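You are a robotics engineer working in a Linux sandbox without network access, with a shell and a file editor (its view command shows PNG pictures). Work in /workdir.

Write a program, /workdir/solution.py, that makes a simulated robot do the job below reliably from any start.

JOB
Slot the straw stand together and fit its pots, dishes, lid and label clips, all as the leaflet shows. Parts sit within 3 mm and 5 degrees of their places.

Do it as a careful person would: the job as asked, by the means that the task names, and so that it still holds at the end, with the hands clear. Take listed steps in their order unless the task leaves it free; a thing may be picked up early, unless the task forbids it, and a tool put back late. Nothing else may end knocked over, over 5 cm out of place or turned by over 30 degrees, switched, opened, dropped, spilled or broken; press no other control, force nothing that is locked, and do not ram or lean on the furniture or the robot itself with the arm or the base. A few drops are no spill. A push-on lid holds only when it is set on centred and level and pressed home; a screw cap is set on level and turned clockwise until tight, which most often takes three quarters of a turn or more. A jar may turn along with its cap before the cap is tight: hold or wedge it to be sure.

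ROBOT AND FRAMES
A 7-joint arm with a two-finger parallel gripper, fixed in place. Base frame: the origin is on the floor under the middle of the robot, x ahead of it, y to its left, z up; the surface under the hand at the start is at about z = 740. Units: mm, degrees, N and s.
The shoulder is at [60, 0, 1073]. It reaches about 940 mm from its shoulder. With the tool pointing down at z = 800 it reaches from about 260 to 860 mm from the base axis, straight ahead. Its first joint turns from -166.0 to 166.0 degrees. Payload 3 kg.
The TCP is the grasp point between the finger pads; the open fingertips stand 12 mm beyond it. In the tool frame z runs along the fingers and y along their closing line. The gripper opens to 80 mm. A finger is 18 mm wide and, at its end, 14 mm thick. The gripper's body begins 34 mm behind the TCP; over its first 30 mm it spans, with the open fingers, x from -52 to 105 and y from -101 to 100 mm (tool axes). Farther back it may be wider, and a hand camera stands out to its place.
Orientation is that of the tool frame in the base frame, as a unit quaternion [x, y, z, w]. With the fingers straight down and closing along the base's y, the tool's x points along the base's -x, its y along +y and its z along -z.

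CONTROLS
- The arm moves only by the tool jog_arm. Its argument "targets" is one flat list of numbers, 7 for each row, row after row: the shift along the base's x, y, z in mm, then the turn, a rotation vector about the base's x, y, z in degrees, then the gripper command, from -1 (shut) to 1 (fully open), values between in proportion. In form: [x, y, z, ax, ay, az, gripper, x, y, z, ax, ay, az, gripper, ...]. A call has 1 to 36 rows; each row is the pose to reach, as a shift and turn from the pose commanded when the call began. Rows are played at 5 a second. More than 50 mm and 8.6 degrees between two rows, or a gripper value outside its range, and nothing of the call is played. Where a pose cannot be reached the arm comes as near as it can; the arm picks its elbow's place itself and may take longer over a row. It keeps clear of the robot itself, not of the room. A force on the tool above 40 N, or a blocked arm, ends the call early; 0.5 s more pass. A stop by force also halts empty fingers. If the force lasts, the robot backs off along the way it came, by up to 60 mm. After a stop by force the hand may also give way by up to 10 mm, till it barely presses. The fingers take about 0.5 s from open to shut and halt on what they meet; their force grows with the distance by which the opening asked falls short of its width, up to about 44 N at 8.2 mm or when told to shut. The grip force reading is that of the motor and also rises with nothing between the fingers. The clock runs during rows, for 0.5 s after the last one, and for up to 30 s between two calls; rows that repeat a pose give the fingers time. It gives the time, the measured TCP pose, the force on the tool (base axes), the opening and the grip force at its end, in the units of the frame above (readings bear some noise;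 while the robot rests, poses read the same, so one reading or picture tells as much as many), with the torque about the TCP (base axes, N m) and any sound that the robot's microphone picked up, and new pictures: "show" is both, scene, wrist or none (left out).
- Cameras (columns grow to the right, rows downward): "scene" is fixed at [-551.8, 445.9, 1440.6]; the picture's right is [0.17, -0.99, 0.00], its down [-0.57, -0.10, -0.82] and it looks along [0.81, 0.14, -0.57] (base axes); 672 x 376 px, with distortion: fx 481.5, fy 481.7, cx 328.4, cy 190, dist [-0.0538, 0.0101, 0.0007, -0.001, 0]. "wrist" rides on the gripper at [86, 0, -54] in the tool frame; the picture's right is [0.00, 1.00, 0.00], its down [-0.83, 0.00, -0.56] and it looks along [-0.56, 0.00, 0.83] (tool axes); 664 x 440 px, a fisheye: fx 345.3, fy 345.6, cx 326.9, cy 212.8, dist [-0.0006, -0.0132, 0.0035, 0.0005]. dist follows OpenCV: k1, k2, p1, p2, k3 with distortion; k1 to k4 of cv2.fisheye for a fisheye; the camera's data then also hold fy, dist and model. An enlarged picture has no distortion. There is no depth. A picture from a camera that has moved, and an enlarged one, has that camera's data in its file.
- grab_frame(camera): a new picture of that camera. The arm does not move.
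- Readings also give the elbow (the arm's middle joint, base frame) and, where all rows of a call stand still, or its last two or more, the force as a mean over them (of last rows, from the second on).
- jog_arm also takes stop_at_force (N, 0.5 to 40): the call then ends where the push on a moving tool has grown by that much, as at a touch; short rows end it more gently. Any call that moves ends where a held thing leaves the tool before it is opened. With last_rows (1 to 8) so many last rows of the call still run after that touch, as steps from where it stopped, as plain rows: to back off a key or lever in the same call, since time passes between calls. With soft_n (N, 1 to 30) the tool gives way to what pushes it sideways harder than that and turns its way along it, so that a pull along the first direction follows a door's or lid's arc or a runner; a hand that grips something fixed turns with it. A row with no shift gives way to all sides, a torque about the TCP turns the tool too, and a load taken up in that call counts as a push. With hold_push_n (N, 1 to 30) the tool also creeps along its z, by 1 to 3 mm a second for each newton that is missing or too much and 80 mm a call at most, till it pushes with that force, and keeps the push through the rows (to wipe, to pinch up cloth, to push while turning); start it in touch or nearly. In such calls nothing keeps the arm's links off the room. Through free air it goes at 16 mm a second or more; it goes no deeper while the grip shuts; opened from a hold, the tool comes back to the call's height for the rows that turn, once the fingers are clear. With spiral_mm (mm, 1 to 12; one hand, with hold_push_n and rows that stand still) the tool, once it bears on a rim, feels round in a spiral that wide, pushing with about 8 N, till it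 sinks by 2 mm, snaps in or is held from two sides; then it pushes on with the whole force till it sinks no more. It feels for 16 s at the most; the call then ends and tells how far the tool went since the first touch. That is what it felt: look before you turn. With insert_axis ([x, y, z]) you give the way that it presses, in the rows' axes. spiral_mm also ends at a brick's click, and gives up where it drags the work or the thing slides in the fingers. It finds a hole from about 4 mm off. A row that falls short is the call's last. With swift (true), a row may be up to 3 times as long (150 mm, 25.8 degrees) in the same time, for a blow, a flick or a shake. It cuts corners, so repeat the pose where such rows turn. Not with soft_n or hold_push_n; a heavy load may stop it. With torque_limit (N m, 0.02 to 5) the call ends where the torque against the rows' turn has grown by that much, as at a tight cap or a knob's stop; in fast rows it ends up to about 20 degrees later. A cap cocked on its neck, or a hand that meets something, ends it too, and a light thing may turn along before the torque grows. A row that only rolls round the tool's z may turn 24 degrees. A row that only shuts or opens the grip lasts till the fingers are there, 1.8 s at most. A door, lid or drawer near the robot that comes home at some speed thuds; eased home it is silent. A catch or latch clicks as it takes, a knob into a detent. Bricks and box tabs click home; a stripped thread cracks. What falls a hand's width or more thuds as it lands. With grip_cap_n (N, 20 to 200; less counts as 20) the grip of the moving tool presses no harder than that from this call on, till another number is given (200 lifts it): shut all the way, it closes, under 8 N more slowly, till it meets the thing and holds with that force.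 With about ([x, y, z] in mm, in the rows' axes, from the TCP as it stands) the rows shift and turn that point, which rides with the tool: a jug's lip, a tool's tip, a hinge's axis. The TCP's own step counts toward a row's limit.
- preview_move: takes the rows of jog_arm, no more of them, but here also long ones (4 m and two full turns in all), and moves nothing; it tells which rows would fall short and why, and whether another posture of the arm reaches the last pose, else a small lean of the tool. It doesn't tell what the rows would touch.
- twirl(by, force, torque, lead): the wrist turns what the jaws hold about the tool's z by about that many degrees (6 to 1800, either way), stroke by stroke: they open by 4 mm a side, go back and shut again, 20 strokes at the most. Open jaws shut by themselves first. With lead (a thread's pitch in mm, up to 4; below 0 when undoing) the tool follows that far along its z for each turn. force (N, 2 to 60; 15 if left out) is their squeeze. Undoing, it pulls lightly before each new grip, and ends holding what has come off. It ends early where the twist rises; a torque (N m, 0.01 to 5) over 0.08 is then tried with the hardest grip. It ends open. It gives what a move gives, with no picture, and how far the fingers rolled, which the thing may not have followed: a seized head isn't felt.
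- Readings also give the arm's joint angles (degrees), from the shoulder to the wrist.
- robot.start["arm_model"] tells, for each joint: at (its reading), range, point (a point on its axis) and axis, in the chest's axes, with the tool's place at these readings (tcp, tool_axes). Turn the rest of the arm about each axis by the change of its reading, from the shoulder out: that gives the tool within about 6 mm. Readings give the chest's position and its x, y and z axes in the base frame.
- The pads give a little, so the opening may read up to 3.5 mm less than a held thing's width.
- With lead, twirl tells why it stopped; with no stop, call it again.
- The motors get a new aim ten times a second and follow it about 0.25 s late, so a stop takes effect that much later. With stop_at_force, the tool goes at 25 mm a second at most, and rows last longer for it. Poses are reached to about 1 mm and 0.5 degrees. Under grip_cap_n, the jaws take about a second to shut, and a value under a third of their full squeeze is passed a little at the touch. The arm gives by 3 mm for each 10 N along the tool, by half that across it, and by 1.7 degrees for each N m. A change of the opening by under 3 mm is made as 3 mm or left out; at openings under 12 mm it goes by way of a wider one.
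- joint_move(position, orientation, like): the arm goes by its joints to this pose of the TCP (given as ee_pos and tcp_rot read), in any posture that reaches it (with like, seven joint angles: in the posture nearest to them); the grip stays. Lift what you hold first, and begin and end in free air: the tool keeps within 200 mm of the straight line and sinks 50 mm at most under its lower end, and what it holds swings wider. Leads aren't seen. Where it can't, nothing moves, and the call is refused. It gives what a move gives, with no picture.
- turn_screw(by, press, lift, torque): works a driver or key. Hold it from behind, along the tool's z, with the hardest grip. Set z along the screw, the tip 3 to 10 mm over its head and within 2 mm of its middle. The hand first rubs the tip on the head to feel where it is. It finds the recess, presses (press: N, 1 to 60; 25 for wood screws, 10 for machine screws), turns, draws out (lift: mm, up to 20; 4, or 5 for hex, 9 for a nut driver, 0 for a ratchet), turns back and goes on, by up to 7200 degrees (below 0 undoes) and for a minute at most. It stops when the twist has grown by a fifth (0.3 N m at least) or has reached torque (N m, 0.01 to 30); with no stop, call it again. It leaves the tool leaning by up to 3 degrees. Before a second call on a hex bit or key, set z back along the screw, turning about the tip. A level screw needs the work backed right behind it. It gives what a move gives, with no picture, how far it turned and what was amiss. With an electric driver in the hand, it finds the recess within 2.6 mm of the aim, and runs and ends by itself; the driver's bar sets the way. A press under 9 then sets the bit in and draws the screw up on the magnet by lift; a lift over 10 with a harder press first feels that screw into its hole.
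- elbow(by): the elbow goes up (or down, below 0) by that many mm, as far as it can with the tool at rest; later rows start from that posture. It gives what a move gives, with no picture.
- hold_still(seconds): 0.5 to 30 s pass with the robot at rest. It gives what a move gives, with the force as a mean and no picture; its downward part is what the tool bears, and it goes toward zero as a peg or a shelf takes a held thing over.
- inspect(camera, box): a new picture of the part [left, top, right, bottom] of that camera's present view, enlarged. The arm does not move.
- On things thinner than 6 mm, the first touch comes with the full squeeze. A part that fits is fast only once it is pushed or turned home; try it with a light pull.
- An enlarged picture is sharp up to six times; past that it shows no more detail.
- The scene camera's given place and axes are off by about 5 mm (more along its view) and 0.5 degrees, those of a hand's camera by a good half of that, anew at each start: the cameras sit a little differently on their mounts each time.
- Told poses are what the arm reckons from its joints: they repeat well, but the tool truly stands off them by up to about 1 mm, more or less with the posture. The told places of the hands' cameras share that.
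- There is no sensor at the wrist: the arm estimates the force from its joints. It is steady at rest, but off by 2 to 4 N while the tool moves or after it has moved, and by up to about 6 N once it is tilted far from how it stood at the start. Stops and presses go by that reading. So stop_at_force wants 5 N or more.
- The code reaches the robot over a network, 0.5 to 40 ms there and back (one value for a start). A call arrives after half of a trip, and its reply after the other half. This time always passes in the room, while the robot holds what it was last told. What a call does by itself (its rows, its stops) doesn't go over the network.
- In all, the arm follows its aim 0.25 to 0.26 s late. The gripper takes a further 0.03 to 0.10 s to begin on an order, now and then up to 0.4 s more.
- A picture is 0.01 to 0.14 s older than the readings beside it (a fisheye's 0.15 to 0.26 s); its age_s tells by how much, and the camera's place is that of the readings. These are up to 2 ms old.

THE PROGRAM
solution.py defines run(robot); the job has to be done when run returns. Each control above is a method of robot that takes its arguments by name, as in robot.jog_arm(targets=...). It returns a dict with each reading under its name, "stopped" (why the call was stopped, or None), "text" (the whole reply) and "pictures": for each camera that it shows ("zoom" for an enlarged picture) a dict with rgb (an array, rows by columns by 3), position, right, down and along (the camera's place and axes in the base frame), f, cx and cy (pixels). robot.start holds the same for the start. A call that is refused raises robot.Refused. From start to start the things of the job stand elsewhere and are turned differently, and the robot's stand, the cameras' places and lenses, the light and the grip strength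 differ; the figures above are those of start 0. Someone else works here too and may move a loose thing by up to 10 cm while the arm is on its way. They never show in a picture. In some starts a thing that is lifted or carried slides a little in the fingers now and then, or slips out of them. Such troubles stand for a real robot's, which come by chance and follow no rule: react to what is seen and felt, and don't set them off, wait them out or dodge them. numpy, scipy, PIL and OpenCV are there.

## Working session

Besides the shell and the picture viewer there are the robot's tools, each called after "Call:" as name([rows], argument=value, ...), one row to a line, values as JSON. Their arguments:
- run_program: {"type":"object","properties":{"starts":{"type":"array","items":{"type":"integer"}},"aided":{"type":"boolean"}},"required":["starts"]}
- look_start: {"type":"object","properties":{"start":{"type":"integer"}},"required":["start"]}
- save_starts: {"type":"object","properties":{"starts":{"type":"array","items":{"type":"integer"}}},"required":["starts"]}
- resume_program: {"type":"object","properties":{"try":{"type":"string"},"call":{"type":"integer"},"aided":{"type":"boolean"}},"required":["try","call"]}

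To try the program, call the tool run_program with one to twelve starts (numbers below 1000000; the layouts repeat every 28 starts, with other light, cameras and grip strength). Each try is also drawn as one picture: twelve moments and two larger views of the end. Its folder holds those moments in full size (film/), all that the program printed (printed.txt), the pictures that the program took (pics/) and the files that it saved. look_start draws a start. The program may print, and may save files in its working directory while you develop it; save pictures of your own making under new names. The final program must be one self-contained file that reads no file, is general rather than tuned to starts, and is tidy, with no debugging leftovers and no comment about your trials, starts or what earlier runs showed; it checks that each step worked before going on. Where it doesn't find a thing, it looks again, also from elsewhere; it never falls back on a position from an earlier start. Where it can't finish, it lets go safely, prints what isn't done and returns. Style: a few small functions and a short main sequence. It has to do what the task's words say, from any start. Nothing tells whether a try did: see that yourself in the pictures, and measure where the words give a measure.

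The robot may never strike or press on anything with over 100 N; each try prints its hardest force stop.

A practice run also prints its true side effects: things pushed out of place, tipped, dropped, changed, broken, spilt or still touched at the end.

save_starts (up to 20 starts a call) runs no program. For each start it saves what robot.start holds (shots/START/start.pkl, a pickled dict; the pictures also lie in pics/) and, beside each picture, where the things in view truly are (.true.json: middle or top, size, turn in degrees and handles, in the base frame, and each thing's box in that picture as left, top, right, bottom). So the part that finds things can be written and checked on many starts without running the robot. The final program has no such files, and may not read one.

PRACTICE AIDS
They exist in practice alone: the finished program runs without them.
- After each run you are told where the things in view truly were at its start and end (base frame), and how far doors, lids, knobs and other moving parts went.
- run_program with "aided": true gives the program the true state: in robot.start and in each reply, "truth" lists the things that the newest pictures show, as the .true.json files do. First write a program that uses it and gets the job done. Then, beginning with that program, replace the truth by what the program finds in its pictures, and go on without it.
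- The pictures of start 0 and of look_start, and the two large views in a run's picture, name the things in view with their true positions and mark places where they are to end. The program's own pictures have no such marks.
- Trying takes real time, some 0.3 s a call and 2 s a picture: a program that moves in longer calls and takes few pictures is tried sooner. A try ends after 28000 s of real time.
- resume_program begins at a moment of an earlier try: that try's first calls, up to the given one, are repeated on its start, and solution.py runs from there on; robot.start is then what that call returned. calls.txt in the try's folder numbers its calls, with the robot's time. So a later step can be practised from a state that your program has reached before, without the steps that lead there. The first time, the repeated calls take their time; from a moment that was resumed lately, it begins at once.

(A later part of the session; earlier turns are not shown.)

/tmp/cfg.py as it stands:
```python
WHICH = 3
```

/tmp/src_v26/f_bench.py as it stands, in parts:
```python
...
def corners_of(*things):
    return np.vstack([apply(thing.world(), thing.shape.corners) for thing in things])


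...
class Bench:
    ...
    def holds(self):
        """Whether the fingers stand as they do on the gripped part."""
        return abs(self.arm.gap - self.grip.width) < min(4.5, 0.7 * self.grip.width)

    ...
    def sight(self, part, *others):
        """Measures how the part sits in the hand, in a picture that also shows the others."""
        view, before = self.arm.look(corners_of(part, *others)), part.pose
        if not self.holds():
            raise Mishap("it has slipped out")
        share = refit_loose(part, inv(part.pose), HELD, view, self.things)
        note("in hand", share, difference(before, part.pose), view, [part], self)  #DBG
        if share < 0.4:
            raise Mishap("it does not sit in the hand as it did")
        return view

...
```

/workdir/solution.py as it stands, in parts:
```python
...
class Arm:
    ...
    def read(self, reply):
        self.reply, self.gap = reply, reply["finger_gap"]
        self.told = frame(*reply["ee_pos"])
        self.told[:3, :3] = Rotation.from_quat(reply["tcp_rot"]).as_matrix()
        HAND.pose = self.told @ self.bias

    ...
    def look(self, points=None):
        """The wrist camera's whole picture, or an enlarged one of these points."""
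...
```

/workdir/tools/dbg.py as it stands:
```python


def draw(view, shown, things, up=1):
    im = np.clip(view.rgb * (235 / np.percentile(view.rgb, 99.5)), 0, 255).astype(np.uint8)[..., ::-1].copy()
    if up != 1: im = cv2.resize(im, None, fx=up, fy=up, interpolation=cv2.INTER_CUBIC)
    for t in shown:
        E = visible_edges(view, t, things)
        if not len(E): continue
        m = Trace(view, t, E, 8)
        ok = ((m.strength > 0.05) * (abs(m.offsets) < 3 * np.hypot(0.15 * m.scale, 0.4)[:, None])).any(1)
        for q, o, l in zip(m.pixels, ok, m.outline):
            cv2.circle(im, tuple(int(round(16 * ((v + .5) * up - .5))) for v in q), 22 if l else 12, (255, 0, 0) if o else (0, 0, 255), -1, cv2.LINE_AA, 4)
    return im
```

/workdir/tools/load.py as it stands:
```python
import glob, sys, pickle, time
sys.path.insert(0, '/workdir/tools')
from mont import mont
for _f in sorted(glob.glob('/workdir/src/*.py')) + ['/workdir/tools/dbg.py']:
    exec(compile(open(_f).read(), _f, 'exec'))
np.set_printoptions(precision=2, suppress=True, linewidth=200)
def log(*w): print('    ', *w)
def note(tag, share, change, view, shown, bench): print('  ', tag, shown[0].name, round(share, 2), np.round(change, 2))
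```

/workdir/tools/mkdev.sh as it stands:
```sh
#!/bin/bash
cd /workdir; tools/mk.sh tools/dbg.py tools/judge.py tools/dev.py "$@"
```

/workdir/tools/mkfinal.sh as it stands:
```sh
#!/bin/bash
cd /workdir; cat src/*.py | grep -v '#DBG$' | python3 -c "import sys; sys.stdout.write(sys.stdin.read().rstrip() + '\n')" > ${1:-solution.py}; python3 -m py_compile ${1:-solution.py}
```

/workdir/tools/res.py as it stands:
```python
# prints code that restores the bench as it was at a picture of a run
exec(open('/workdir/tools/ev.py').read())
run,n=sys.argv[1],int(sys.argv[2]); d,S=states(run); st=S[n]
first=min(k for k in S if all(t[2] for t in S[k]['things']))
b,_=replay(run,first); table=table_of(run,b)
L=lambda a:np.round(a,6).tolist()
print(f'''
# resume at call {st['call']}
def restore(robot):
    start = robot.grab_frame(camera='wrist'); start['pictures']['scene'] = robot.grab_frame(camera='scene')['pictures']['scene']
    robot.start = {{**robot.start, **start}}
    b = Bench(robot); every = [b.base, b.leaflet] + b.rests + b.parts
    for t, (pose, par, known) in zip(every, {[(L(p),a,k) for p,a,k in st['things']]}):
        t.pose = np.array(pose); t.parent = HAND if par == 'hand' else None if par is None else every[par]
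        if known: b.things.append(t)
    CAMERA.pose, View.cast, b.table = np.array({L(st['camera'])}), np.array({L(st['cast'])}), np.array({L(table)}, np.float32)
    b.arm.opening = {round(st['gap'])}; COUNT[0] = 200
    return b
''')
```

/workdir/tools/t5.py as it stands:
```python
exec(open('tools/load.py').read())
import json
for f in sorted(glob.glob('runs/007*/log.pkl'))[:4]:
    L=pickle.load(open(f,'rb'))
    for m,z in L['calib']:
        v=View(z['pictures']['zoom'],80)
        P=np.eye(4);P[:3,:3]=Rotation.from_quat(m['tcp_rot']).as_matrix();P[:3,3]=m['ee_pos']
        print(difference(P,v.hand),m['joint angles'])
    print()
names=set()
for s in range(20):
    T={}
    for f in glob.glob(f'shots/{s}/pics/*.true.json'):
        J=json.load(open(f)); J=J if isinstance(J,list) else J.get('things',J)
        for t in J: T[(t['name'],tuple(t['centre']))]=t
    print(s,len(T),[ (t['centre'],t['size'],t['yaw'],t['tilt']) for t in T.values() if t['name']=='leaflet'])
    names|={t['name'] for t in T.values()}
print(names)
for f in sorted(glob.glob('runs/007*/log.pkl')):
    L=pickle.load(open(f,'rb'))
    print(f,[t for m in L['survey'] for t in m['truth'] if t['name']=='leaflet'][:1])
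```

```bash
cd /workdir && python3 /tmp/t5.py '026_*' clip lid 2>&1 | tail -40
```

```text
 sd   [0.36 0.38  nan  nan 0.49 0.53 0.63 0.58]
dish 20 
 mean [-0.25  0.05   nan   nan -0.22  0.08 -0.39  0.15] 
 sd   [0.4  0.49  nan  nan 0.4  0.49 0.67 0.72]
lid 10 
 mean [ 0.16 -0.06  0.47 -0.12  0.12  0.29 -0.07  0.17] 
 sd   [0.41 0.29 0.44 0.26 0.93 1.04 0.9  1.  ]
[[  0.1   0.2   0.4   0.1   0.    0.9   0.8   1.2   1.  573.3]
 [ -0.    0.1   0.8  -0.4  -0.1  -1.5  -0.1  -1.3   0.8 699.5]
 [  0.9   0.3   1.3   0.    0.9  -0.1   1.    1.2   0.5 672.2]
 [  0.   -0.1   0.2   0.3   1.7   2.4   0.1   1.5   0.4 593.2]
 [  0.4   0.3   0.1   0.    0.6  -0.   -0.2  -0.    0.2 698.2]
 [  0.5  -0.4   0.7  -0.2   0.9   1.2   1.    1.    1.  569.8]
 [  0.4  -0.1   0.9  -0.   -0.4   0.2   0.2  -1.    0.8 605.3]
 [ -0.5  -0.5   0.4  -0.5  -1.3  -1.1  -1.4  -0.9   1.  697.9]
 [ -0.5  -0.5  -0.3  -0.4   0.2   0.3  -0.4  -0.5   0.1 655.2]
 [  0.3   0.    0.2  -0.1  -1.4   0.7  -1.8   0.5   0.3 622.3]]
clip 20 
 mean [-0.03  0.01  0.39 -0.03  0.05  0.01 -0.    0.21] 
 sd   [0.35 0.4  0.36 0.43 0.58 0.56 0.76 0.63]
[[  0.4   0.4   0.6   0.3  -0.4   0.2  -0.5   0.5   1.  593.5]
 [ -0.6  -0.3  -0.3  -0.    0.   -0.5   0.2   0.8   1.  674.1]
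 [ -0.2   0.3   0.6  -0.6   0.3  -0.3  -0.1  -0.2   0.7 752.4]
 [  0.2  -0.1   0.5  -0.4   0.4   0.6   0.1   0.3   0.7 692.1]
 [  0.5  -0.1   0.6   0.2   0.5  -0.7   0.6  -0.8   0.5 599.1]
 [  0.    0.4   0.6   0.4  -0.1   0.9  -0.5   0.8   0.4 558.2]
 [ -0.2  -0.5   0.3  -0.7  -0.4  -0.1  -0.4   0.1   0.3 673. ]
 [  0.2  -0.    0.1   0.2   0.2   0.6  -1.1   0.9   0.2 650.2]
 [ -0.7   0.    0.5   0.6   0.1  -0.6  -0.3  -0.5   0.1 782.6]
 [ -0.   -0.4   0.4  -0.3  -0.1   0.3   0.1   0.4   0.2 798.6]
 [  0.4  -0.8   0.5  -0.2   1.1  -0.7   1.9  -0.    0.9 600.9]
 [  0.3   0.3   0.5   0.2  -1.   -0.3  -0.4   1.1   0.9 677.9]
 [ -0.3  -0.2  -0.   -0.1   0.3   0.3   1.3  -0.1   0.8 554.5]
 [ -0.1  -0.3   0.2  -0.6  -0.3  -0.5   0.5  -0.8   0.9 625.5]
 [ -0.3  -0.3   0.1  -0.3  -0.4   0.1  -0.7   0.4   1.  699.5]
 [  0.2   0.4  -0.1   0.1  -1.3   0.3  -1.4   0.2   1.  615.8]
 [  0.1  -0.3   0.1  -0.4   0.3  -1.1   0.3  -1.    0.1 739.4]
 [ -0.8   0.8   0.6   1.1   0.1  -0.1   0.1   0.2   0.2 750. ]
 [  0.2  -0.1   1.3  -0.3   0.8   0.5   0.8   0.4   0.3 541.3]
 [  0.1   0.7   0.7   0.2   0.8   1.   -0.5   1.3   0.4 573.1]]
```

```bash
cd /workdir && cat tools/x7.py; python3 tools/res.py 025_start86 98 > /tmp/res.py; head -c 300 /tmp/res.py; echo; grep -n "call" /tmp/res.py | cut -c1-150 | head -5; echo "WHICH = 12" > /tmp/cfg.py; tools/mkdev.sh /tmp/res.py tools/x7.py /tmp/cfg.py; sed -n '415,419p' runs/025_start86/calls.txt | cut -c1-150
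```

```text
def _run(robot):
    b = restore(robot)
    try:
        persevere(install, b, b.parts[WHICH])
    finally:
        withdraw(b)

# resume at call 417
def restore(robot):
    start = robot.grab_frame(camera='wrist'); start['pictures']['scene'] = robot.grab_frame(camera='scene')['pictures']['scene']
    robot.start = {**robot.start, **start}
    b = Bench(robot); every = [b.base, b.leaflet] + b.rests + b.parts
    for t, (pose
2:# resume at call 417
415 782.3 s jog_arm
416 783.3 s hold_still
417 783.4 s grab_frame
418 788.7 s jog_arm
419 789.4 s jog_arm
```

Call:
resume_program(try="025_start86", call=417, aided=true)

```text
start 86: the program ran to its end; ended at 990 s after 121 calls; force stops 0; side effects: none; picture: runs/027_start86/film.png
truly, at the start (base frame, mm): stand base middle [435.0, 364.0, 749.0], turned -49.0 degrees; cross panel middle [311.0, 667.0, 798.0], turned -40.0 degrees; low slotted board middle [649.0, 154.0, 766.0], turned -47.0 degrees; cross panel middle [351.0, 634.0, 798.0], turned -40.0 degrees; medium slotted board middle [687.0, 190.0, 781.0], turned -47.0 degrees; cross panel middle [391.0, 600.0, 798.0], turned -40.0 degrees; tall slotted board middle [725.0, 225.0, 808.0], turned -47.0 degrees; green straw pot middle [306.0, 298.0, 790.0], turned 153.0 degrees; sugar dish middle [682.0, 471.0, 763.0], turned -63.0 degrees; green label clip middle [507.0, 533.0, 757.0], turned -7.0 degrees; yellow straw pot middle [242.0, 505.0, 790.0], turned 179.0 degrees; sugar dish middle [637.0, 45.0, 763.0], turned 66.0 degrees; yellow label clip middle [169.0, 782.0, 757.0], turned 68.0 degrees; dish lid middle [565.0, 139.0, 754.0], turned 151.0 degrees
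truly, at the end (base frame, mm): stand base middle [430.0, 360.0, 749.0], turned -49.0 degrees; cross panel middle [430.0, 361.0, 798.0], turned 131.0 degrees; low slotted board middle [471.0, 396.0, 776.0], turned -49.0 degrees; cross panel middle [485.0, 297.0, 798.0], turned 131.0 degrees; medium slotted board middle [436.0, 366.0, 791.0], turned -49.0 degrees; cross panel middle [376.0, 424.0, 798.0], turned 131.0 degrees; tall slotted board middle [389.0, 326.0, 818.0], turned 131.0 degrees; green straw pot middle [442.0, 314.0, 808.0], turned -49.0 degrees; sugar dish middle [427.0, 414.0, 781.0], turned 131.0 degrees; green label clip middle [416.0, 294.0, 883.0], turned 131.0 degrees; yellow straw pot middle [385.0, 378.0, 808.0], turned 131.0 degrees; yellow label clip middle [361.0, 359.0, 883.0], turned -50.0 degrees; dish lid middle [480.0, 350.0, 811.0], turned -49.0 degrees; panel rest middle [350.0, 634.0, 751.0], turned 50.0 degrees
```

```bash
cd /workdir && tools/lg.sh '027_*' | grep -v "^ refresh" | cut -c1-125 | tail -40; echo; tools/lg.sh '025_start94' | grep -v "^ refresh" | cut -c1-125 | head -40;  tools/lg.sh '025_start92' | grep -v "^ refresh" | cut -c1-125 | head -40
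```

```text
----- 027_start86
 == yellow clip stopover 0.0 12.3 34 [ 0. 13. 17.] 0 [826. 83. 762. -3. -1. -30.] [580. 90. 760. 120. 0. -30.]
 EVENT call 14 t=809 3: the held thing left the tool ['heard: thud'] [83.3, 599.4, 957.9] gap 22.1
yellow clip: 3: the held thing left the tool
 TRUTH yellow clip off [ -23. -198. -7.] at [99.0, 606.0, 747.0] yaw 162.0 tilt 90 believed 91 pic 203
 210 located yellow clip 0.89 [ 98.06 606.88 748.2 91.96] t=854
 == yellow clip stopover 1.0 16.2 61 [ 0. -13. 33.] 0 [591. 87. 761. -14. 1. -27.] [587. 89. 773. -59. -0. 65.]
 212 measured yellow clip 0.68 [ 1.3 1.72 0.01 -0. 0. -0.33] t=867
 EVENT call 50 t=874 7: the held thing left the tool ['heard: thud'] [93.8, 592.5, 959.3] gap 49.0
yellow clip: 7: the held thing left the tool
 TRUTH yellow clip off [-23. 196. -38.] at [125.0, 626.0, 747.0] yaw -123.0 tilt 90 believed 86 pic 213
 220 located yellow clip 0.83 [123.82 626.59 748.27 90.87] t=918
 == yellow clip stopover 1.0 15.3 61 [ 0. 13. 33.] 0 [623. 83. 761. 64. -0. -31.] [587. 91. 773. 59. 0. 60.]
 223 in hand yellow clip 0.98 [ 1.89 -0.32 1.61 -0.46 5.14 -0.31] t=942
 TRUTH yellow clip held off [-1. 1. 1.] at [58.0, 580.0, 783.0] yaw -120.0 tilt 5 believed 0 pic 224
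 == yellow clip fit 0.0 15 [ 0. 0. 28.] 0 [581. 90. 768. -30. 0. -0.] [470. 50. 894. 81. 0. 0.]
VERDICT listed 12/13 worst 2.8 mm (yellow label clip [2.5, -1.3, 0.0]) turn 1 tilt 0

----- 025_start94
 == panel fit 0.3 8 [18. 0. 66.] 0 [692. 51. 814. 169. -0. 5.] [675. 25. 814. 20. 0. 5.]
 TRUTH panel held off [ 1. 2. -27.] at [689.0, 291.0, 921.0] yaw 134.0 tilt 3 believed 4 pic 20
 TRUTH panel held off [ -0. -0. -25.] at [689.0, 293.0, 803.0] yaw 134.0 tilt 5 believed 5 pic 21
 22 in hand panel 0.99 [-1.54 0.18 18.26 0.26 0.12 -0.31] t=176
 23 in hand panel 0.99 [-1.77 -0.84 -0.1 0.64 -0.84 -0.18] t=178
 == tall board fit 0.0 8 [-40. 0. 94.] 0 [739. 12. 842. -51. -0. 0.] [625. 27. 852. 107. 0. -0.]
 lowered [ 1.02 -1.65 40.51 0.51 0.42 0.12] F [2.2, -2.8, 0.6] gap 7.9 19:
 pressed [ 3.32 -3.04 34.72 -0.07 0.54 0.38] F [-2.8, 1.5, -1.6] gap 7.9 17:
 TRUTH tall board held off [ 1. -0. 4.] at [586.0, 315.0, 918.0] yaw 134.0 tilt 4 believed 0 pic 34
 34 in hand tall board 1.00 [-2.06 -0.07 -0.2 0.07 -1.07 -0.02] t=275
 lowered [-0.2 0.38 42.46 -0.1 -0.24 -0.05] F [-0.6, -1.6, -1.5] gap 7.9 18:
 pressed [ 0.4 0.18 -2.24 -0.01 -0.03 -0.05] F [-1.4, -1.9, 1.5] gap 7.9 10:
 == low board fit 5.8 8 [40. 0. 36.] 0 [721. 2. 784. 139. 0. 0.] [727. 30. 793. 105. 0. -0.]
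 47 checked low board 0.94 [-0.17 0.05 0.15 1.83 -0.48 -0.14] t=379
 == dish stopover 1.0 7.8 40 [ 0. 0. 45.] 0 [818. 35. 785. 167. -0. 10.] [582. 74. 785. 166. 0. 10.]
 == lid stopover 1.0 7.4 17 [ 0. 0. 28.] 0 [794. 42. 768. 173. 0. 5.] [582. 74. 768. -74. 0. 5.]
 EVENT call 315 t=623 19: the held thing left the tool ['heard: thud'] [220.6, 560.4, 921.7] gap 5.6
lid: 19: the held thing left the tool
 TRUTH lid off [ -13. -17. -154.] at [243.0, 557.0, 754.0] yaw 99.0 tilt 0 believed 0 pic 73
 80 located lid 0.91 [242.62 556.54 754.76 0.07] t=665
 == lid fit 3.6 17 [ 0. 0. 28.] 0 [585. 72. 768. -62. 0. 10.] [705. 29. 824. 16. 0. 10.]
 lowered [ 0.29 0.46 2.11 -0.13 0.16 0.14] F [0.7, -0.1, 1.3] gap 16.7 18:
 == yellow clip fit 0.0 15 [ 0. 0. 28.] 0 [748. 69. 768. -5. 0. 0.] [603. 35. 894. 100. 0. 0.]
 EVENT call 400 t=764 7: the held thing left the tool ['heard: thud'] [325.6, 686.6, 953.2] gap 3.4
yellow clip: 7: the held thing left the tool
 TRUTH yellow clip off [ 10. 20. -185.] at [312.0, 704.0, 757.0] yaw -109.0 tilt 0 believed 0 pic 94
 101 located yellow clip 1.00 [311.17 702.94 757.55 0.06] t=823
 == yellow clip fit 0.0 15 [ 0. 0. 28.] 0 [746. 70. 769. 0. -0. 0.] [603. 35. 894. 100. 0. 0.]
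 104 in hand yellow clip 0.98 [ 0.4 1.75 -0.53 -0.42 0.12 0.25] t=844
The stand is built.
VERDICT listed 13/13 worst 1.9 mm (dish lid [1.0, -1.5, 0.5]) turn 1 tilt 1
----- 025_start92
 == panel fit 0.3 8 [18. 0. 66.] 0 [744. 58. 814. 166. -0. 5.] [599. 34. 814. 120. 0. 5.]
 EVENT call 98 t=214 14: the held thing left the tool ['heard: thud'] [484.0, 451.1, 965.7] gap 0.0
panel: 14: the held thing left the tool
 TRUTH panel off [-167. 40. -54.] at [442.0, 528.0, 744.0] yaw 92.0 tilt 90 believed 0 pic 25
 32 located panel 0.89 [442.71 527.36 743.95 90.01] t=263
 == panel stopover 0.0 16.0 46 [-63. -10. 23.] 0 [585. 55. 754. 148. 0. -0.] [591. 8. 754. 112. -0. 0.]
 == panel stopover 0.0 15.9 76 [-15. -13. 38.] 0 [626. 4. 757. 116. -0. 45.] [636. 2. 822. 118. -0. -45.]
 TRUTH panel off [-60. -0. -33.] at [643.0, 76.0, 744.0] yaw 13.0 tilt 90 believed 90 pic 37
 37 measured panel 0.22 [-16.8 -13.02 0.16 0.01 0.02 0.57] t=300
panel: it is not where it was
 TRUTH panel off [ 211. -281. -54.] at [643.0, 76.0, 744.0] yaw 13.0 tilt 90 believed 0 pic 42
 45 located panel 0.37 [ 918.13 -146.42 756.67 121.31] t=362
panel: the panel is not to be seen
 60 located panel 0.93 [643.41 74.92 744.06 89.77] t=448
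 == panel stopover 0.0 21.5 76 [-15. -14. 38.] 0 [572. 8. 758. 112. -0. 45.] [637. 2. 822. 118. -0. -45.]
 == panel fit 15.2 8 [-26. 0. 61.] 0 [651. 4. 833. 26. 0. 40.] [579. 38. 809. -64. -0. -50.]
 66 in hand panel 1.00 [-2.04 0.04 3.25 0.61 -1.2 0.32] t=505
 lowered [ 1.82 -1.04 2.71 -0.17 -0.32 -0.27] F [0.0, -1.1, 2.6] gap 7.4 17:
 pressed [ 1.92 -0.64 2.61 -0.06 0.19 -0.27] F [-1.6, -0.8, 2.3] gap 7.4 15:
 TRUTH panel held off [1. 1. 3.] at [542.0, 344.0, 822.0] yaw -115.0 tilt 0 believed 4 pic 68
 68 in hand panel 1.00 [-5.04 -0.29 1.83 0.33 -4.83 -0.04] t=520
 == low board fit 5.8 8 [40. 0. 36.] 0 [715. 13. 784. 144. -0. 0.] [606. 42. 794. 24. -0. -0.]
 TRUTH low board held off [ 0. 0. -3.] at [527.0, 443.0, 918.0] yaw -115.0 tilt 3 believed 0 pic 83
 83 in hand low board 1.00 [2.15 0.63 3.18 0.3 3.51 0.08] t=635
 == yellow clip fit 0.0 15 [ 0. 0. 28.] 0 [716. 76. 768. 4. 0. -0.] [655. 33. 894. 32. -0. 0.]
The stand is built.
VERDICT listed 13/13 worst 2.6 mm (yellow label clip [-2.5, 0.8, 0.0]) turn 1 tilt 0
```

```bash
cd /workdir && tail -32 runs/027_start86/printed.txt | grep -v "^ *$" | cut -c1-170; cat /tmp/t5.py | head -50
```

```text
     pose 0.14 -614 [100. 607. 945.] 0.11
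     pose 0.58 -20 [362. 360. 882.] 1.0
     pose 0.23 -500 [100. 611. 748.] -0.01
     pose 0.78 168 [124. 627. 748.] -0.01
     pose 0.78 165 [124. 627. 748.] -0.01
     pose 0.81 207 [124. 627. 748.] -0.01
     pose 0.83 219 [124. 627. 748.] -0.02
  220 located yellow clip 0.83 [123.82 626.59 748.27  90.87] t=918
     refresh yellow clip 1.0 [ 0.96  0.59 -0.3 ]
     == yellow clip stopover 1.0 15.3 61 [ 0. 13. 33.] 0 [623.  83. 761.  64.  -0. -31.] [587.  91. 773.  59.   0.  60.]
  222 measured yellow clip 0.99 [-1.18  1.03  0.23 -0.   -0.01 -0.41] t=930
       gripped [-0.3 -0.  -0.4 -0.1 -0.2 -0.1] F [-0.9, -0.8, 1.6] gap 61.1 j [81, 41, -1, 110, 64, 32, -123] 
  223 in hand yellow clip 0.98 [ 1.89 -0.32  1.61 -0.46  5.14 -0.31] t=942
   TRUTH yellow clip held off [-1.  1.  1.] at [58.0, 580.0, 783.0] yaw -120.0 tilt 5 believed 0 pic 224
  224 in hand yellow clip 1.00 [ 0.23 -0.07 -0.16  0.01  0.05  0.01] t=944
       set down [-0.19  0.62  0.39  0.12  0.09  0.04] F [-0.5, -1.0, 0.7] gap 61.1 j [114, 56, -14, 83, -26, 82, -35] stopped in row 10:
     refresh panel rest 0.66 [ 0.94  0.03 -0.41]
     refresh yellow clip 1.0 [-3.29  0.52  0.22]
     == yellow clip fit 0.0 15 [ 0.  0. 28.] 0 [581.  90. 768. -30.   0.  -0.] [470.  50. 894.  81.   0.   0.]
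  226 measured yellow clip 0.99 [ 0.64  0.63  0.06 -0.    0.    0.01] t=960
       gripped [-0.  -0.7  0.1 -0.2  0.1  0.3] F [-0.7, -0.9, 0.1] gap 15.0 j [105, 36, -13, 118, 17, 27, 18] 
  227 in hand yellow clip 1.00 [ 0.08 -0.2  -0.33  0.05  0.49 -0.11] t=971
  227 stand base 0.90 [-0.91 -0.48 -0.22  0.14] t=971
  228 in hand yellow clip 1.00 [ 0.48 -0.04  0.04 -0.05  0.48 -0.03] t=973
  228 stand base 0.87 [-0.02 -0.17  0.17  0.01] t=973
       lowered [-0.18  0.49  0.15 -0.26 -0.25 -0.12] F [-0.7, -1.1, 0.3] gap 15.0 j [86, 5, -35, 144, 7, 32, -86] stopped in row 13:
       pressed [ 0.12  0.99  0.05 -0.16 -0.3  -0.12] F [-0.5, -2.4, 4.1] gap 15.0 j [85, 5, -34, 144, 7, 32, -86] stopped in row 5: 
  229 stand base 0.85 [-0.14  0.04 -0.27  0.07] t=986
  229 checked yellow clip 0.97 [ 1.24 -0.35 -0.05  0.01  0.05 -0.28] t=986
VERDICT listed 12/13 worst 2.8 mm (yellow label clip [2.5, -1.3, 0.0]) turn 1 tilt 0
real 300 s {'grab_frame': 18, 'jog_arm': 202, 'hold_still': 32, 'inspect': 22}
exec(open('/workdir/tools/ev.py').read())
from collections import defaultdict
D=defaultdict(list)
for d in sorted(glob.glob('/workdir/runs/'+sys.argv[1])):
    run=d.split('/')[-1]; _,S=states(run); low=prs=None
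    for l in open(d+'/printed.txt'):
        vec=lambda: np.array([float(x) for x in re.search(r'\[(.*?)\]',l)[1].split()])
        if l.strip().startswith('== '): low=prs=None
        if l.strip().startswith('lowered'): low=vec()
        if l.strip().startswith('pressed'): prs=vec()
        m=re.match(r' +(\d+) checked ([a-z ]+) (\d\.\d+) ',l)
        if m and low is not None and int(m[1]) in S:
            n=int(m[1]); b,v=replay(run,n); p=target(b,'checked',m[2]); B=b.base.pose; c=middle_of(p)
            r=unit((c-SHOULDER)*(1,1,0)); t=np.cross((0,0,1),r); RT=np.array([r,t])
            T=[x for x in S[n]['truth'] if x['name']==INV[p.name]]; TB=[x for x in S[n]['truth'] if x['name']=='stand base']
            te=np.full(2,np.nan)
            if T and TB:
                x=min(T,key=lambda x:norm(x['centre']-c)); te=RT@((x['centre']-c)-(np.array(TB[0]['centre'])-middle_of(b.base)))
            D[m[2].replace('green ','').replace('yellow ','')].append([*RT@low[:3],*(RT@prs[:3] if prs is not None else [np.nan]*2),*RT@rotate(B,vec()[:3]),*te,abs(r@B[:3,0]),norm((c-SHOULDER)[:2])]); low=None
print('lowered r,t | pressed r,t | checked r,t | truth r,t')
for k,v in D.items():
    v=np.array(v); print(k,len(v),'\n mean',np.nanmean(v,0)[:8],'\n sd  ',np.nanstd(v,0)[:8])
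    if k in sys.argv[2:]: print(v.round(1))
```

```bash
cd /workdir && python3 - <<'P'
import glob,re,numpy as np
from collections import defaultdict
D=defaultdict(list)
for f in glob.glob('runs/02[56]_*/printed.txt'):
    for l in open(f):
        m=re.match(r' +(\d+) checked ([a-z ]+) (\d\.\d+) \[(.*?)\]',l)
        if m:
            v=np.array(m[4].split(),float); D[(f[5:8],m[2].replace('green ','').replace('yellow ',''))].append([np.linalg.norm(v[:2]),abs(v[2]),np.linalg.norm(v[3:]),float(m[3])])
for k in sorted(D):
    v=np.array(D[k]); print(k,len(v),'xy',np.sort(v[:,0])[-3:].round(1),'z',np.sort(v[:,1])[-2:].round(1),'ang',np.sort(v[:,2])[-2:].round(1),'share',np.sort(v[:,3])[:2])
P
```

```text
('025', 'clip') 19 xy [1.5 1.5 1.7] z [0.5 0.6] ang [1.7 2.2] share [0.92 0.92]
('025', 'dish') 20 xy [1.3 1.4 1.6] z [0.7 1.3] ang [0.7 1.3] share [0.92 0.96]
('025', 'lid') 11 xy [1.9 2.  2.2] z [1.4 2.7] ang [2.2 2.6] share [0.74 0.79]
('025', 'low board') 10 xy [0.6 0.7 1. ] z [0.7 0.7] ang [1.9 3.6] share [0.82 0.87]
('025', 'medium board') 10 xy [0.4 0.4 0.5] z [0.6 1.4] ang [0.4 1.1] share [0.84 0.84]
('025', 'panel') 30 xy [0.5 0.5 0.7] z [0.7 0.7] ang [0.6 0.7] share [0.95 0.96]
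('025', 'pot') 20 xy [1.3 1.3 1.4] z [0.7 0.8] ang [0.8 0.9] share [0.85 0.88]
('025', 'tall board') 10 xy [0.5 0.7 1.1] z [0.9 1. ] ang [0.4 1. ] share [0.87 0.89]
('026', 'clip') 20 xy [1.2 1.3 1.4] z [0.7 0.7] ang [1.3 1.4] share [0.92 0.94]
('026', 'dish') 20 xy [0.9 1.1 1.1] z [0.7 0.7] ang [1. 1.] share [0.96 0.97]
('026', 'lid') 12 xy [1.8 1.9 2.9] z [2.1 2.8] ang [1.7 4.6] share [0.83 0.85]
('026', 'low board') 10 xy [0.5 0.5 1. ] z [0.6 0.7] ang [1.7 3. ] share [0.85 0.86]
('026', 'medium board') 10 xy [0.4 0.5 0.6] z [0.7 0.8] ang [0.4 0.4] share [0.92 0.93]
('026', 'panel') 30 xy [0.5 0.5 0.5] z [0.7 0.7] ang [0.6 0.6] share [0.95 0.95]
('026', 'pot') 20 xy [1.1 1.2 1.3] z [0.7 1.1] ang [1. 1.] share [0.85 0.92]
('026', 'tall board') 10 xy [0.6 0.6 0.7] z [0.9 1. ] ang [0.3 0.3] share [0.9  0.94]
```

```bash
cd /workdir && grep -h "EVENT" runs/026_*/printed.txt runs/025_*/printed.txt | sed -E 's/call [0-9]+ t=[0-9]+//; s/\[[-0-9., ]+\] gap.*//; s/row [0-9]+/row N/' | sort | uniq -c; ls runs/026_start98; grep -h -A3 "lid" runs/026_start97/printed.txt | cut -c1-170 | tail -24
```

```text
      4    EVENT  stopped in row N: the held thing left the tool; the commanded pose is now the measured one ['heard: thud'] 
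      4    EVENT  stopped in row N: the held thing left the tool; the commanded pose is now the measured one [] 
calls.txt
d010_calibrated.jpg
d014_measured.jpg
d015_in.jpg
d015_stand.jpg
d016_in.jpg
d016_stand.jpg
d017_checked.jpg
d017_stand.jpg
d019_measured.jpg
d020_in.jpg
d020_stand.jpg
d021_in.jpg
d021_stand.jpg
d022_checked.jpg
d022_stand.jpg
d024_measured.jpg
d025_in.jpg
d025_stand.jpg
d026_in.jpg
d026_stand.jpg
d027_checked.jpg
d027_stand.jpg
d029_measured.jpg
d030_in.jpg
d030_stand.jpg
d031_in.jpg
d031_stand.jpg
d032_checked.jpg
d032_stand.jpg
d034_measured.jpg
d035_in.jpg
d035_stand.jpg
d036_in.jpg
d036_stand.jpg
d037_checked.jpg
d037_stand.jpg
d039_measured.jpg
d040_in.jpg
d040_stand.jpg
d041_in.jpg
d041_stand.jpg
d042_checked.jpg
d042_stand.jpg
d044_measured.jpg
d045_in.jpg
d045_stand.jpg
d046_in.jpg
d046_stand.jpg
d047_checked.jpg
d047_stand.jpg
d049_measured.jpg
d050_in.jpg
d050_stand.jpg
d051_in.jpg
d051_stand.jpg
d052_checked.jpg
d052_stand.jpg
d054_measured.jpg
d055_in.jpg
d055_stand.jpg
d056_in.jpg
d056_stand.jpg
d057_in.jpg
d057_stand.jpg
d058_checked.jpg
d058_stand.jpg
d060_measured.jpg
d061_in.jpg
d061_stand.jpg
d062_in.jpg
d062_stand.jpg
d063_checked.jpg
d063_stand.jpg
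d065_measured.jpg
d066_in.jpg
d066_stand.jpg
d067_in.jpg
d067_stand.jpg
d068_checked.jpg
d068_stand.jpg
d070_measured.jpg
d071_in.jpg
d071_stand.jpg
d072_in.jpg
d072_stand.jpg
d073_checked.jpg
d073_stand.jpg
d075_measured.jpg
d076_in.jpg
d076_stand.jpg
d077_in.jpg
d077_stand.jpg
d078_checked.jpg
d078_stand.jpg
film
film.png
pics
printed.txt
solution.py
states.pkl
   66 in hand lid 0.90 [ -1.81  -0.12  -0.03   0.25 -10.31   0.1 ] t=556
   66 stand base 0.79 [ 0.02 -0.14 -0.19 -0.21] t=556
   TRUTH lid held off [ 0.  0. -0.] at [657.0, 363.0, 844.0] yaw -151.0 tilt 10 believed 1 pic 67
   67 in hand lid 0.86 [ 1.69  0.25 -2.39  0.02 -1.12 -0.11] t=558
   67 stand base 0.81 [-0.   -0.14 -0.05  0.09] t=558
   68 in hand lid 0.81 [ 0.01  0.13 -0.02 -0.11  0.17  0.  ] t=560
   68 stand base 0.78 [-0.08  0.11 -0.18  0.09] t=560
       lowered [-0.39  0.67  6.36 -0.34  0.16 -0.29] F [0.4, -2.1, 2.7] gap 16.8 j [55, 50, -33, 88, 45, 55, 64] stopped in row 17:
       pressed [-1.19  1.17  4.96 -0.29  0.27 -0.38] F [-2.4, 0.2, 2.0] gap 16.8 j [54, 50, -32, 88, 45, 55, 64] stopped in row 6: 
   69 in hand lid 0.90 [-2.77  0.04  2.06 -0.22  2.19  0.33] t=570
   69 stand base 0.87 [ 0.34 -0.45  0.   -0.04] t=570
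   70 in hand lid 0.89 [ 0.09  0.05  0.06 -0.11  0.22  0.07] t=572
   70 stand base 0.86 [-0.06 -0.28  0.23 -0.02] t=572
       lowered [-0.18 -0.67  1.12  0.1  -0.05 -0.12] F [0.6, -1.2, 3.5] gap 16.8 j [55, 50, -32, 89, 43, 53, 66] stopped in row 19:
       pressed [ 0.61 -0.27 -0.48  0.23 -0.25 -0.24] F [-2.0, -4.5, 26.8] gap 16.8 j [55, 50, -32, 89, 43, 53, 66] 
--
   71 checked lid 0.89 [1.3  1.19 0.64 0.12 0.07 0.08] t=587
     refresh base 0.8 [-0.26  0.13 -0.26]
     refresh green clip 0.99 [ 0.32 -0.84  0.21]
     == green clip fit 0.0 15 [ 0.  0. 28.] 0 [707.  42. 768.  -0.  -0.   0.] [700.  24. 894. 185.  -0.   0.]
--
VERDICT listed 13/13 worst 1.7 mm (dish lid [1.3, 0.9, 0.5]) turn 0 tilt 0
real 1221 s {'jog_arm': 802, 'hold_still': 107, 'grab_frame': 32, 'inspect': 100}
                                                                                                                                                                          
```

View /workdir/runs/026_start98/film.png

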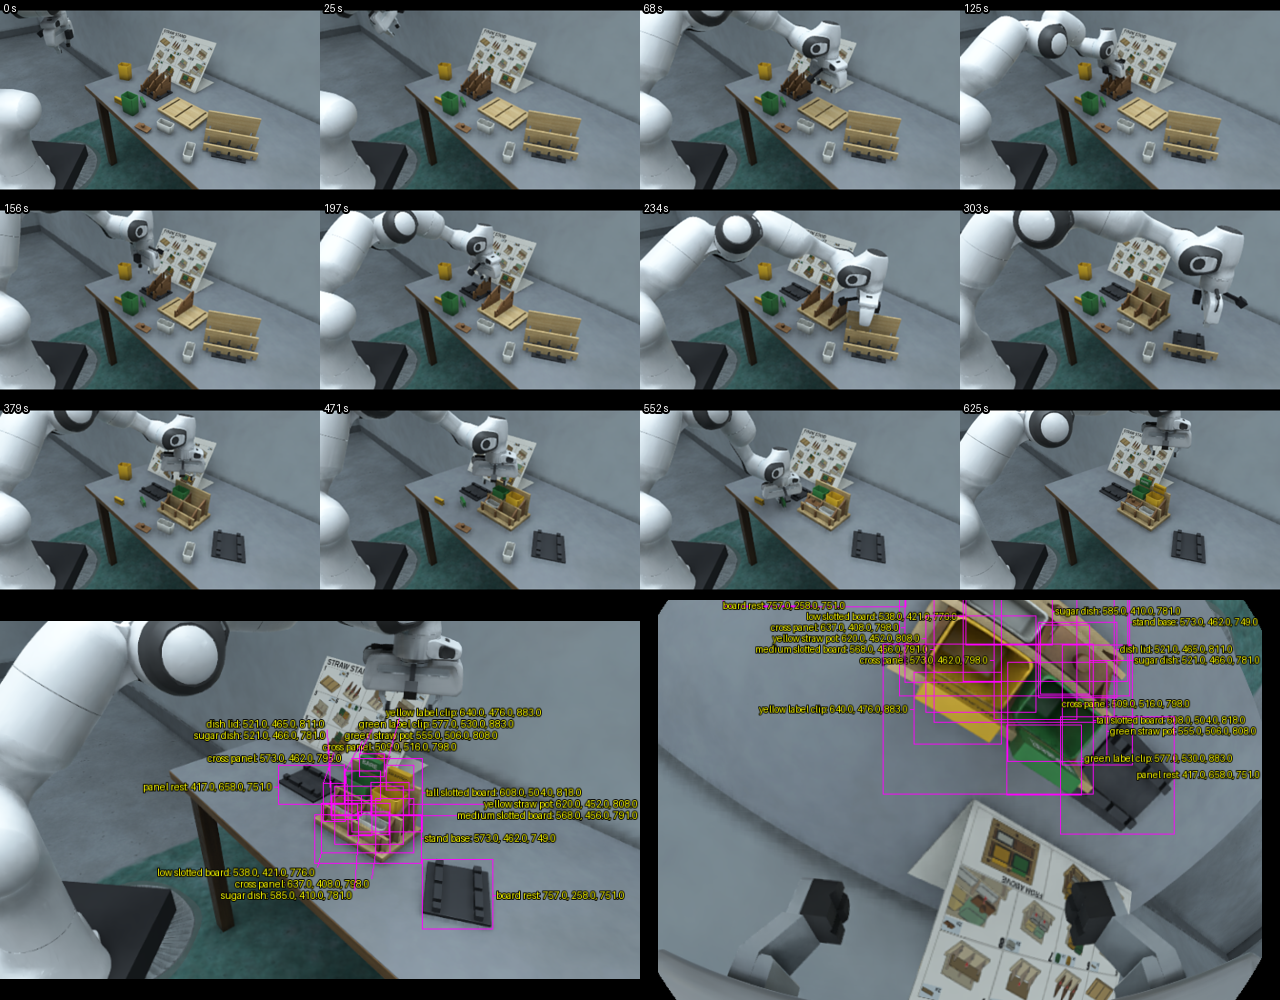

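```bash
cd /workdir && python3 - <<'P'
import re
p='src/f_bench.py'; s=open(p).read()
s=s.replace('''        view, before = self.arm.look(corners_of(part, *others)), part.pose
        if not self.holds():''','''        view = self.arm.look(corners_of(part, *others))
        before = part.pose  #DBG
        if not self.holds():''')
open(p,'w').write(s)
P
tools/mkfinal.sh && wc solution.py && cat > /tmp/lint.py <<'P'
import ast,builtins,re
src=open('/workdir/solution.py').read(); tree=ast.parse(src)
top=set()
for n in tree.body:
    if isinstance(n,(ast.FunctionDef,ast.ClassDef)): top.add(n.name)
    elif isinstance(n,(ast.Import,ast.ImportFrom)): top|={(a.asname or a.name) for a in n.names}
    elif isinstance(n,ast.Assign): top|={x.id for t in n.targets for x in ast.walk(t) if isinstance(x,ast.Name)}
loads={x.id for x in ast.walk(tree) if isinstance(x,ast.Name) and isinstance(x.ctx,ast.Load)}
attrs={x.attr for x in ast.walk(tree) if isinstance(x,ast.Attribute) and isinstance(x.ctx,ast.Load)}
print('unused top',top-loads)
print('unused attrs',{x.attr for x in ast.walk(tree) if isinstance(x,ast.Attribute) and isinstance(x.ctx,ast.Store)}-attrs)
funcs=[n for n in tree.body if isinstance(n,ast.FunctionDef)]+[m for n in tree.body if isinstance(n,ast.ClassDef) for m in n.body if isinstance(m,ast.FunctionDef)]
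for f in funcs:
    st={x.id for x in ast.walk(f) if isinstance(x,ast.Name) and isinstance(x.ctx,ast.Store)}|{a.arg for x in ast.walk(f) if isinstance(x,ast.arguments) for a in x.args+x.kwonlyargs+[y for y in (x.vararg,x.kwarg) if y]}|{x.name for x in ast.walk(f) if isinstance(x,(ast.FunctionDef,ast.ExceptHandler)) and x is not f and x.name}
    ld={x.id for x in ast.walk(f) if isinstance(x,ast.Name) and isinstance(x.ctx,ast.Load)}
    if st-ld-{'_','self'}: print('unused in',f.name,st-ld-{'_','self'})
    if ld-st-top-set(dir(builtins)): print('UNDEFINED in',f.name,ld-st-top-set(dir(builtins)))
    if f.name not in loads|attrs|{'run','__init__'}: print('never called',f.name)
print(len(funcs),'functions; longest',sorted(((f.end_lineno-f.lineno+1,f.name) for f in funcs),reverse=True)[:6])
print('long lines',sorted((len(l) for l in src.split('\n')),reverse=True)[:8])
print(re.findall(r'(?i).*(?:truth|dbg|open\(|pickle|\bstart \d|trial\b|earlier run).*',src))
P
python3 /tmp/lint.py; grep -n "#" solution.py | grep -v "# ------" | cut -c1-170
```

```text
 1596 10086 79429 solution.py
unused top {'run'}
unused attrs set()
161 functions; longest [(28, 'insert'), (26, 'leap'), (23, 'fit'), (19, '__init__'), (18, 'scores'), (16, 'persevere')]
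long lines [133, 133, 127, 126, 125, 125, 125, 124]
[]
225:LENS = frame(86.2, 0, -54.1) @ frame(pitch=-34.2) @ frame(yaw=90)  # the wrist camera in the tool's frame
226:COLOURS = {  # a stretch of (log red/green, log green/blue), counted from the table's, and its width
624:SKID = 1.0  # how far the arm gives outward as it bears down on something
785:# A grip's pose is the tool's in the part's frame. A squeeze below 0 spreads the fingers inside the part.
786:# The hand comes from above, or else along the normal; it presses on by push mm before it shuts.
788:Plan = namedtuple("Plan", "cost grip goal drop seat", defaults=(0, None))  # let go by drop above the goal
977:# How far a thing may be off its believed pose, as a rule and at the most:
981:FOUND = 0.3  # the least score of a search that counts
982:SEEN, SURE = 0.55, 0.75  # the least share of its outline that shows a thing: where it is expected, and elsewhere
```

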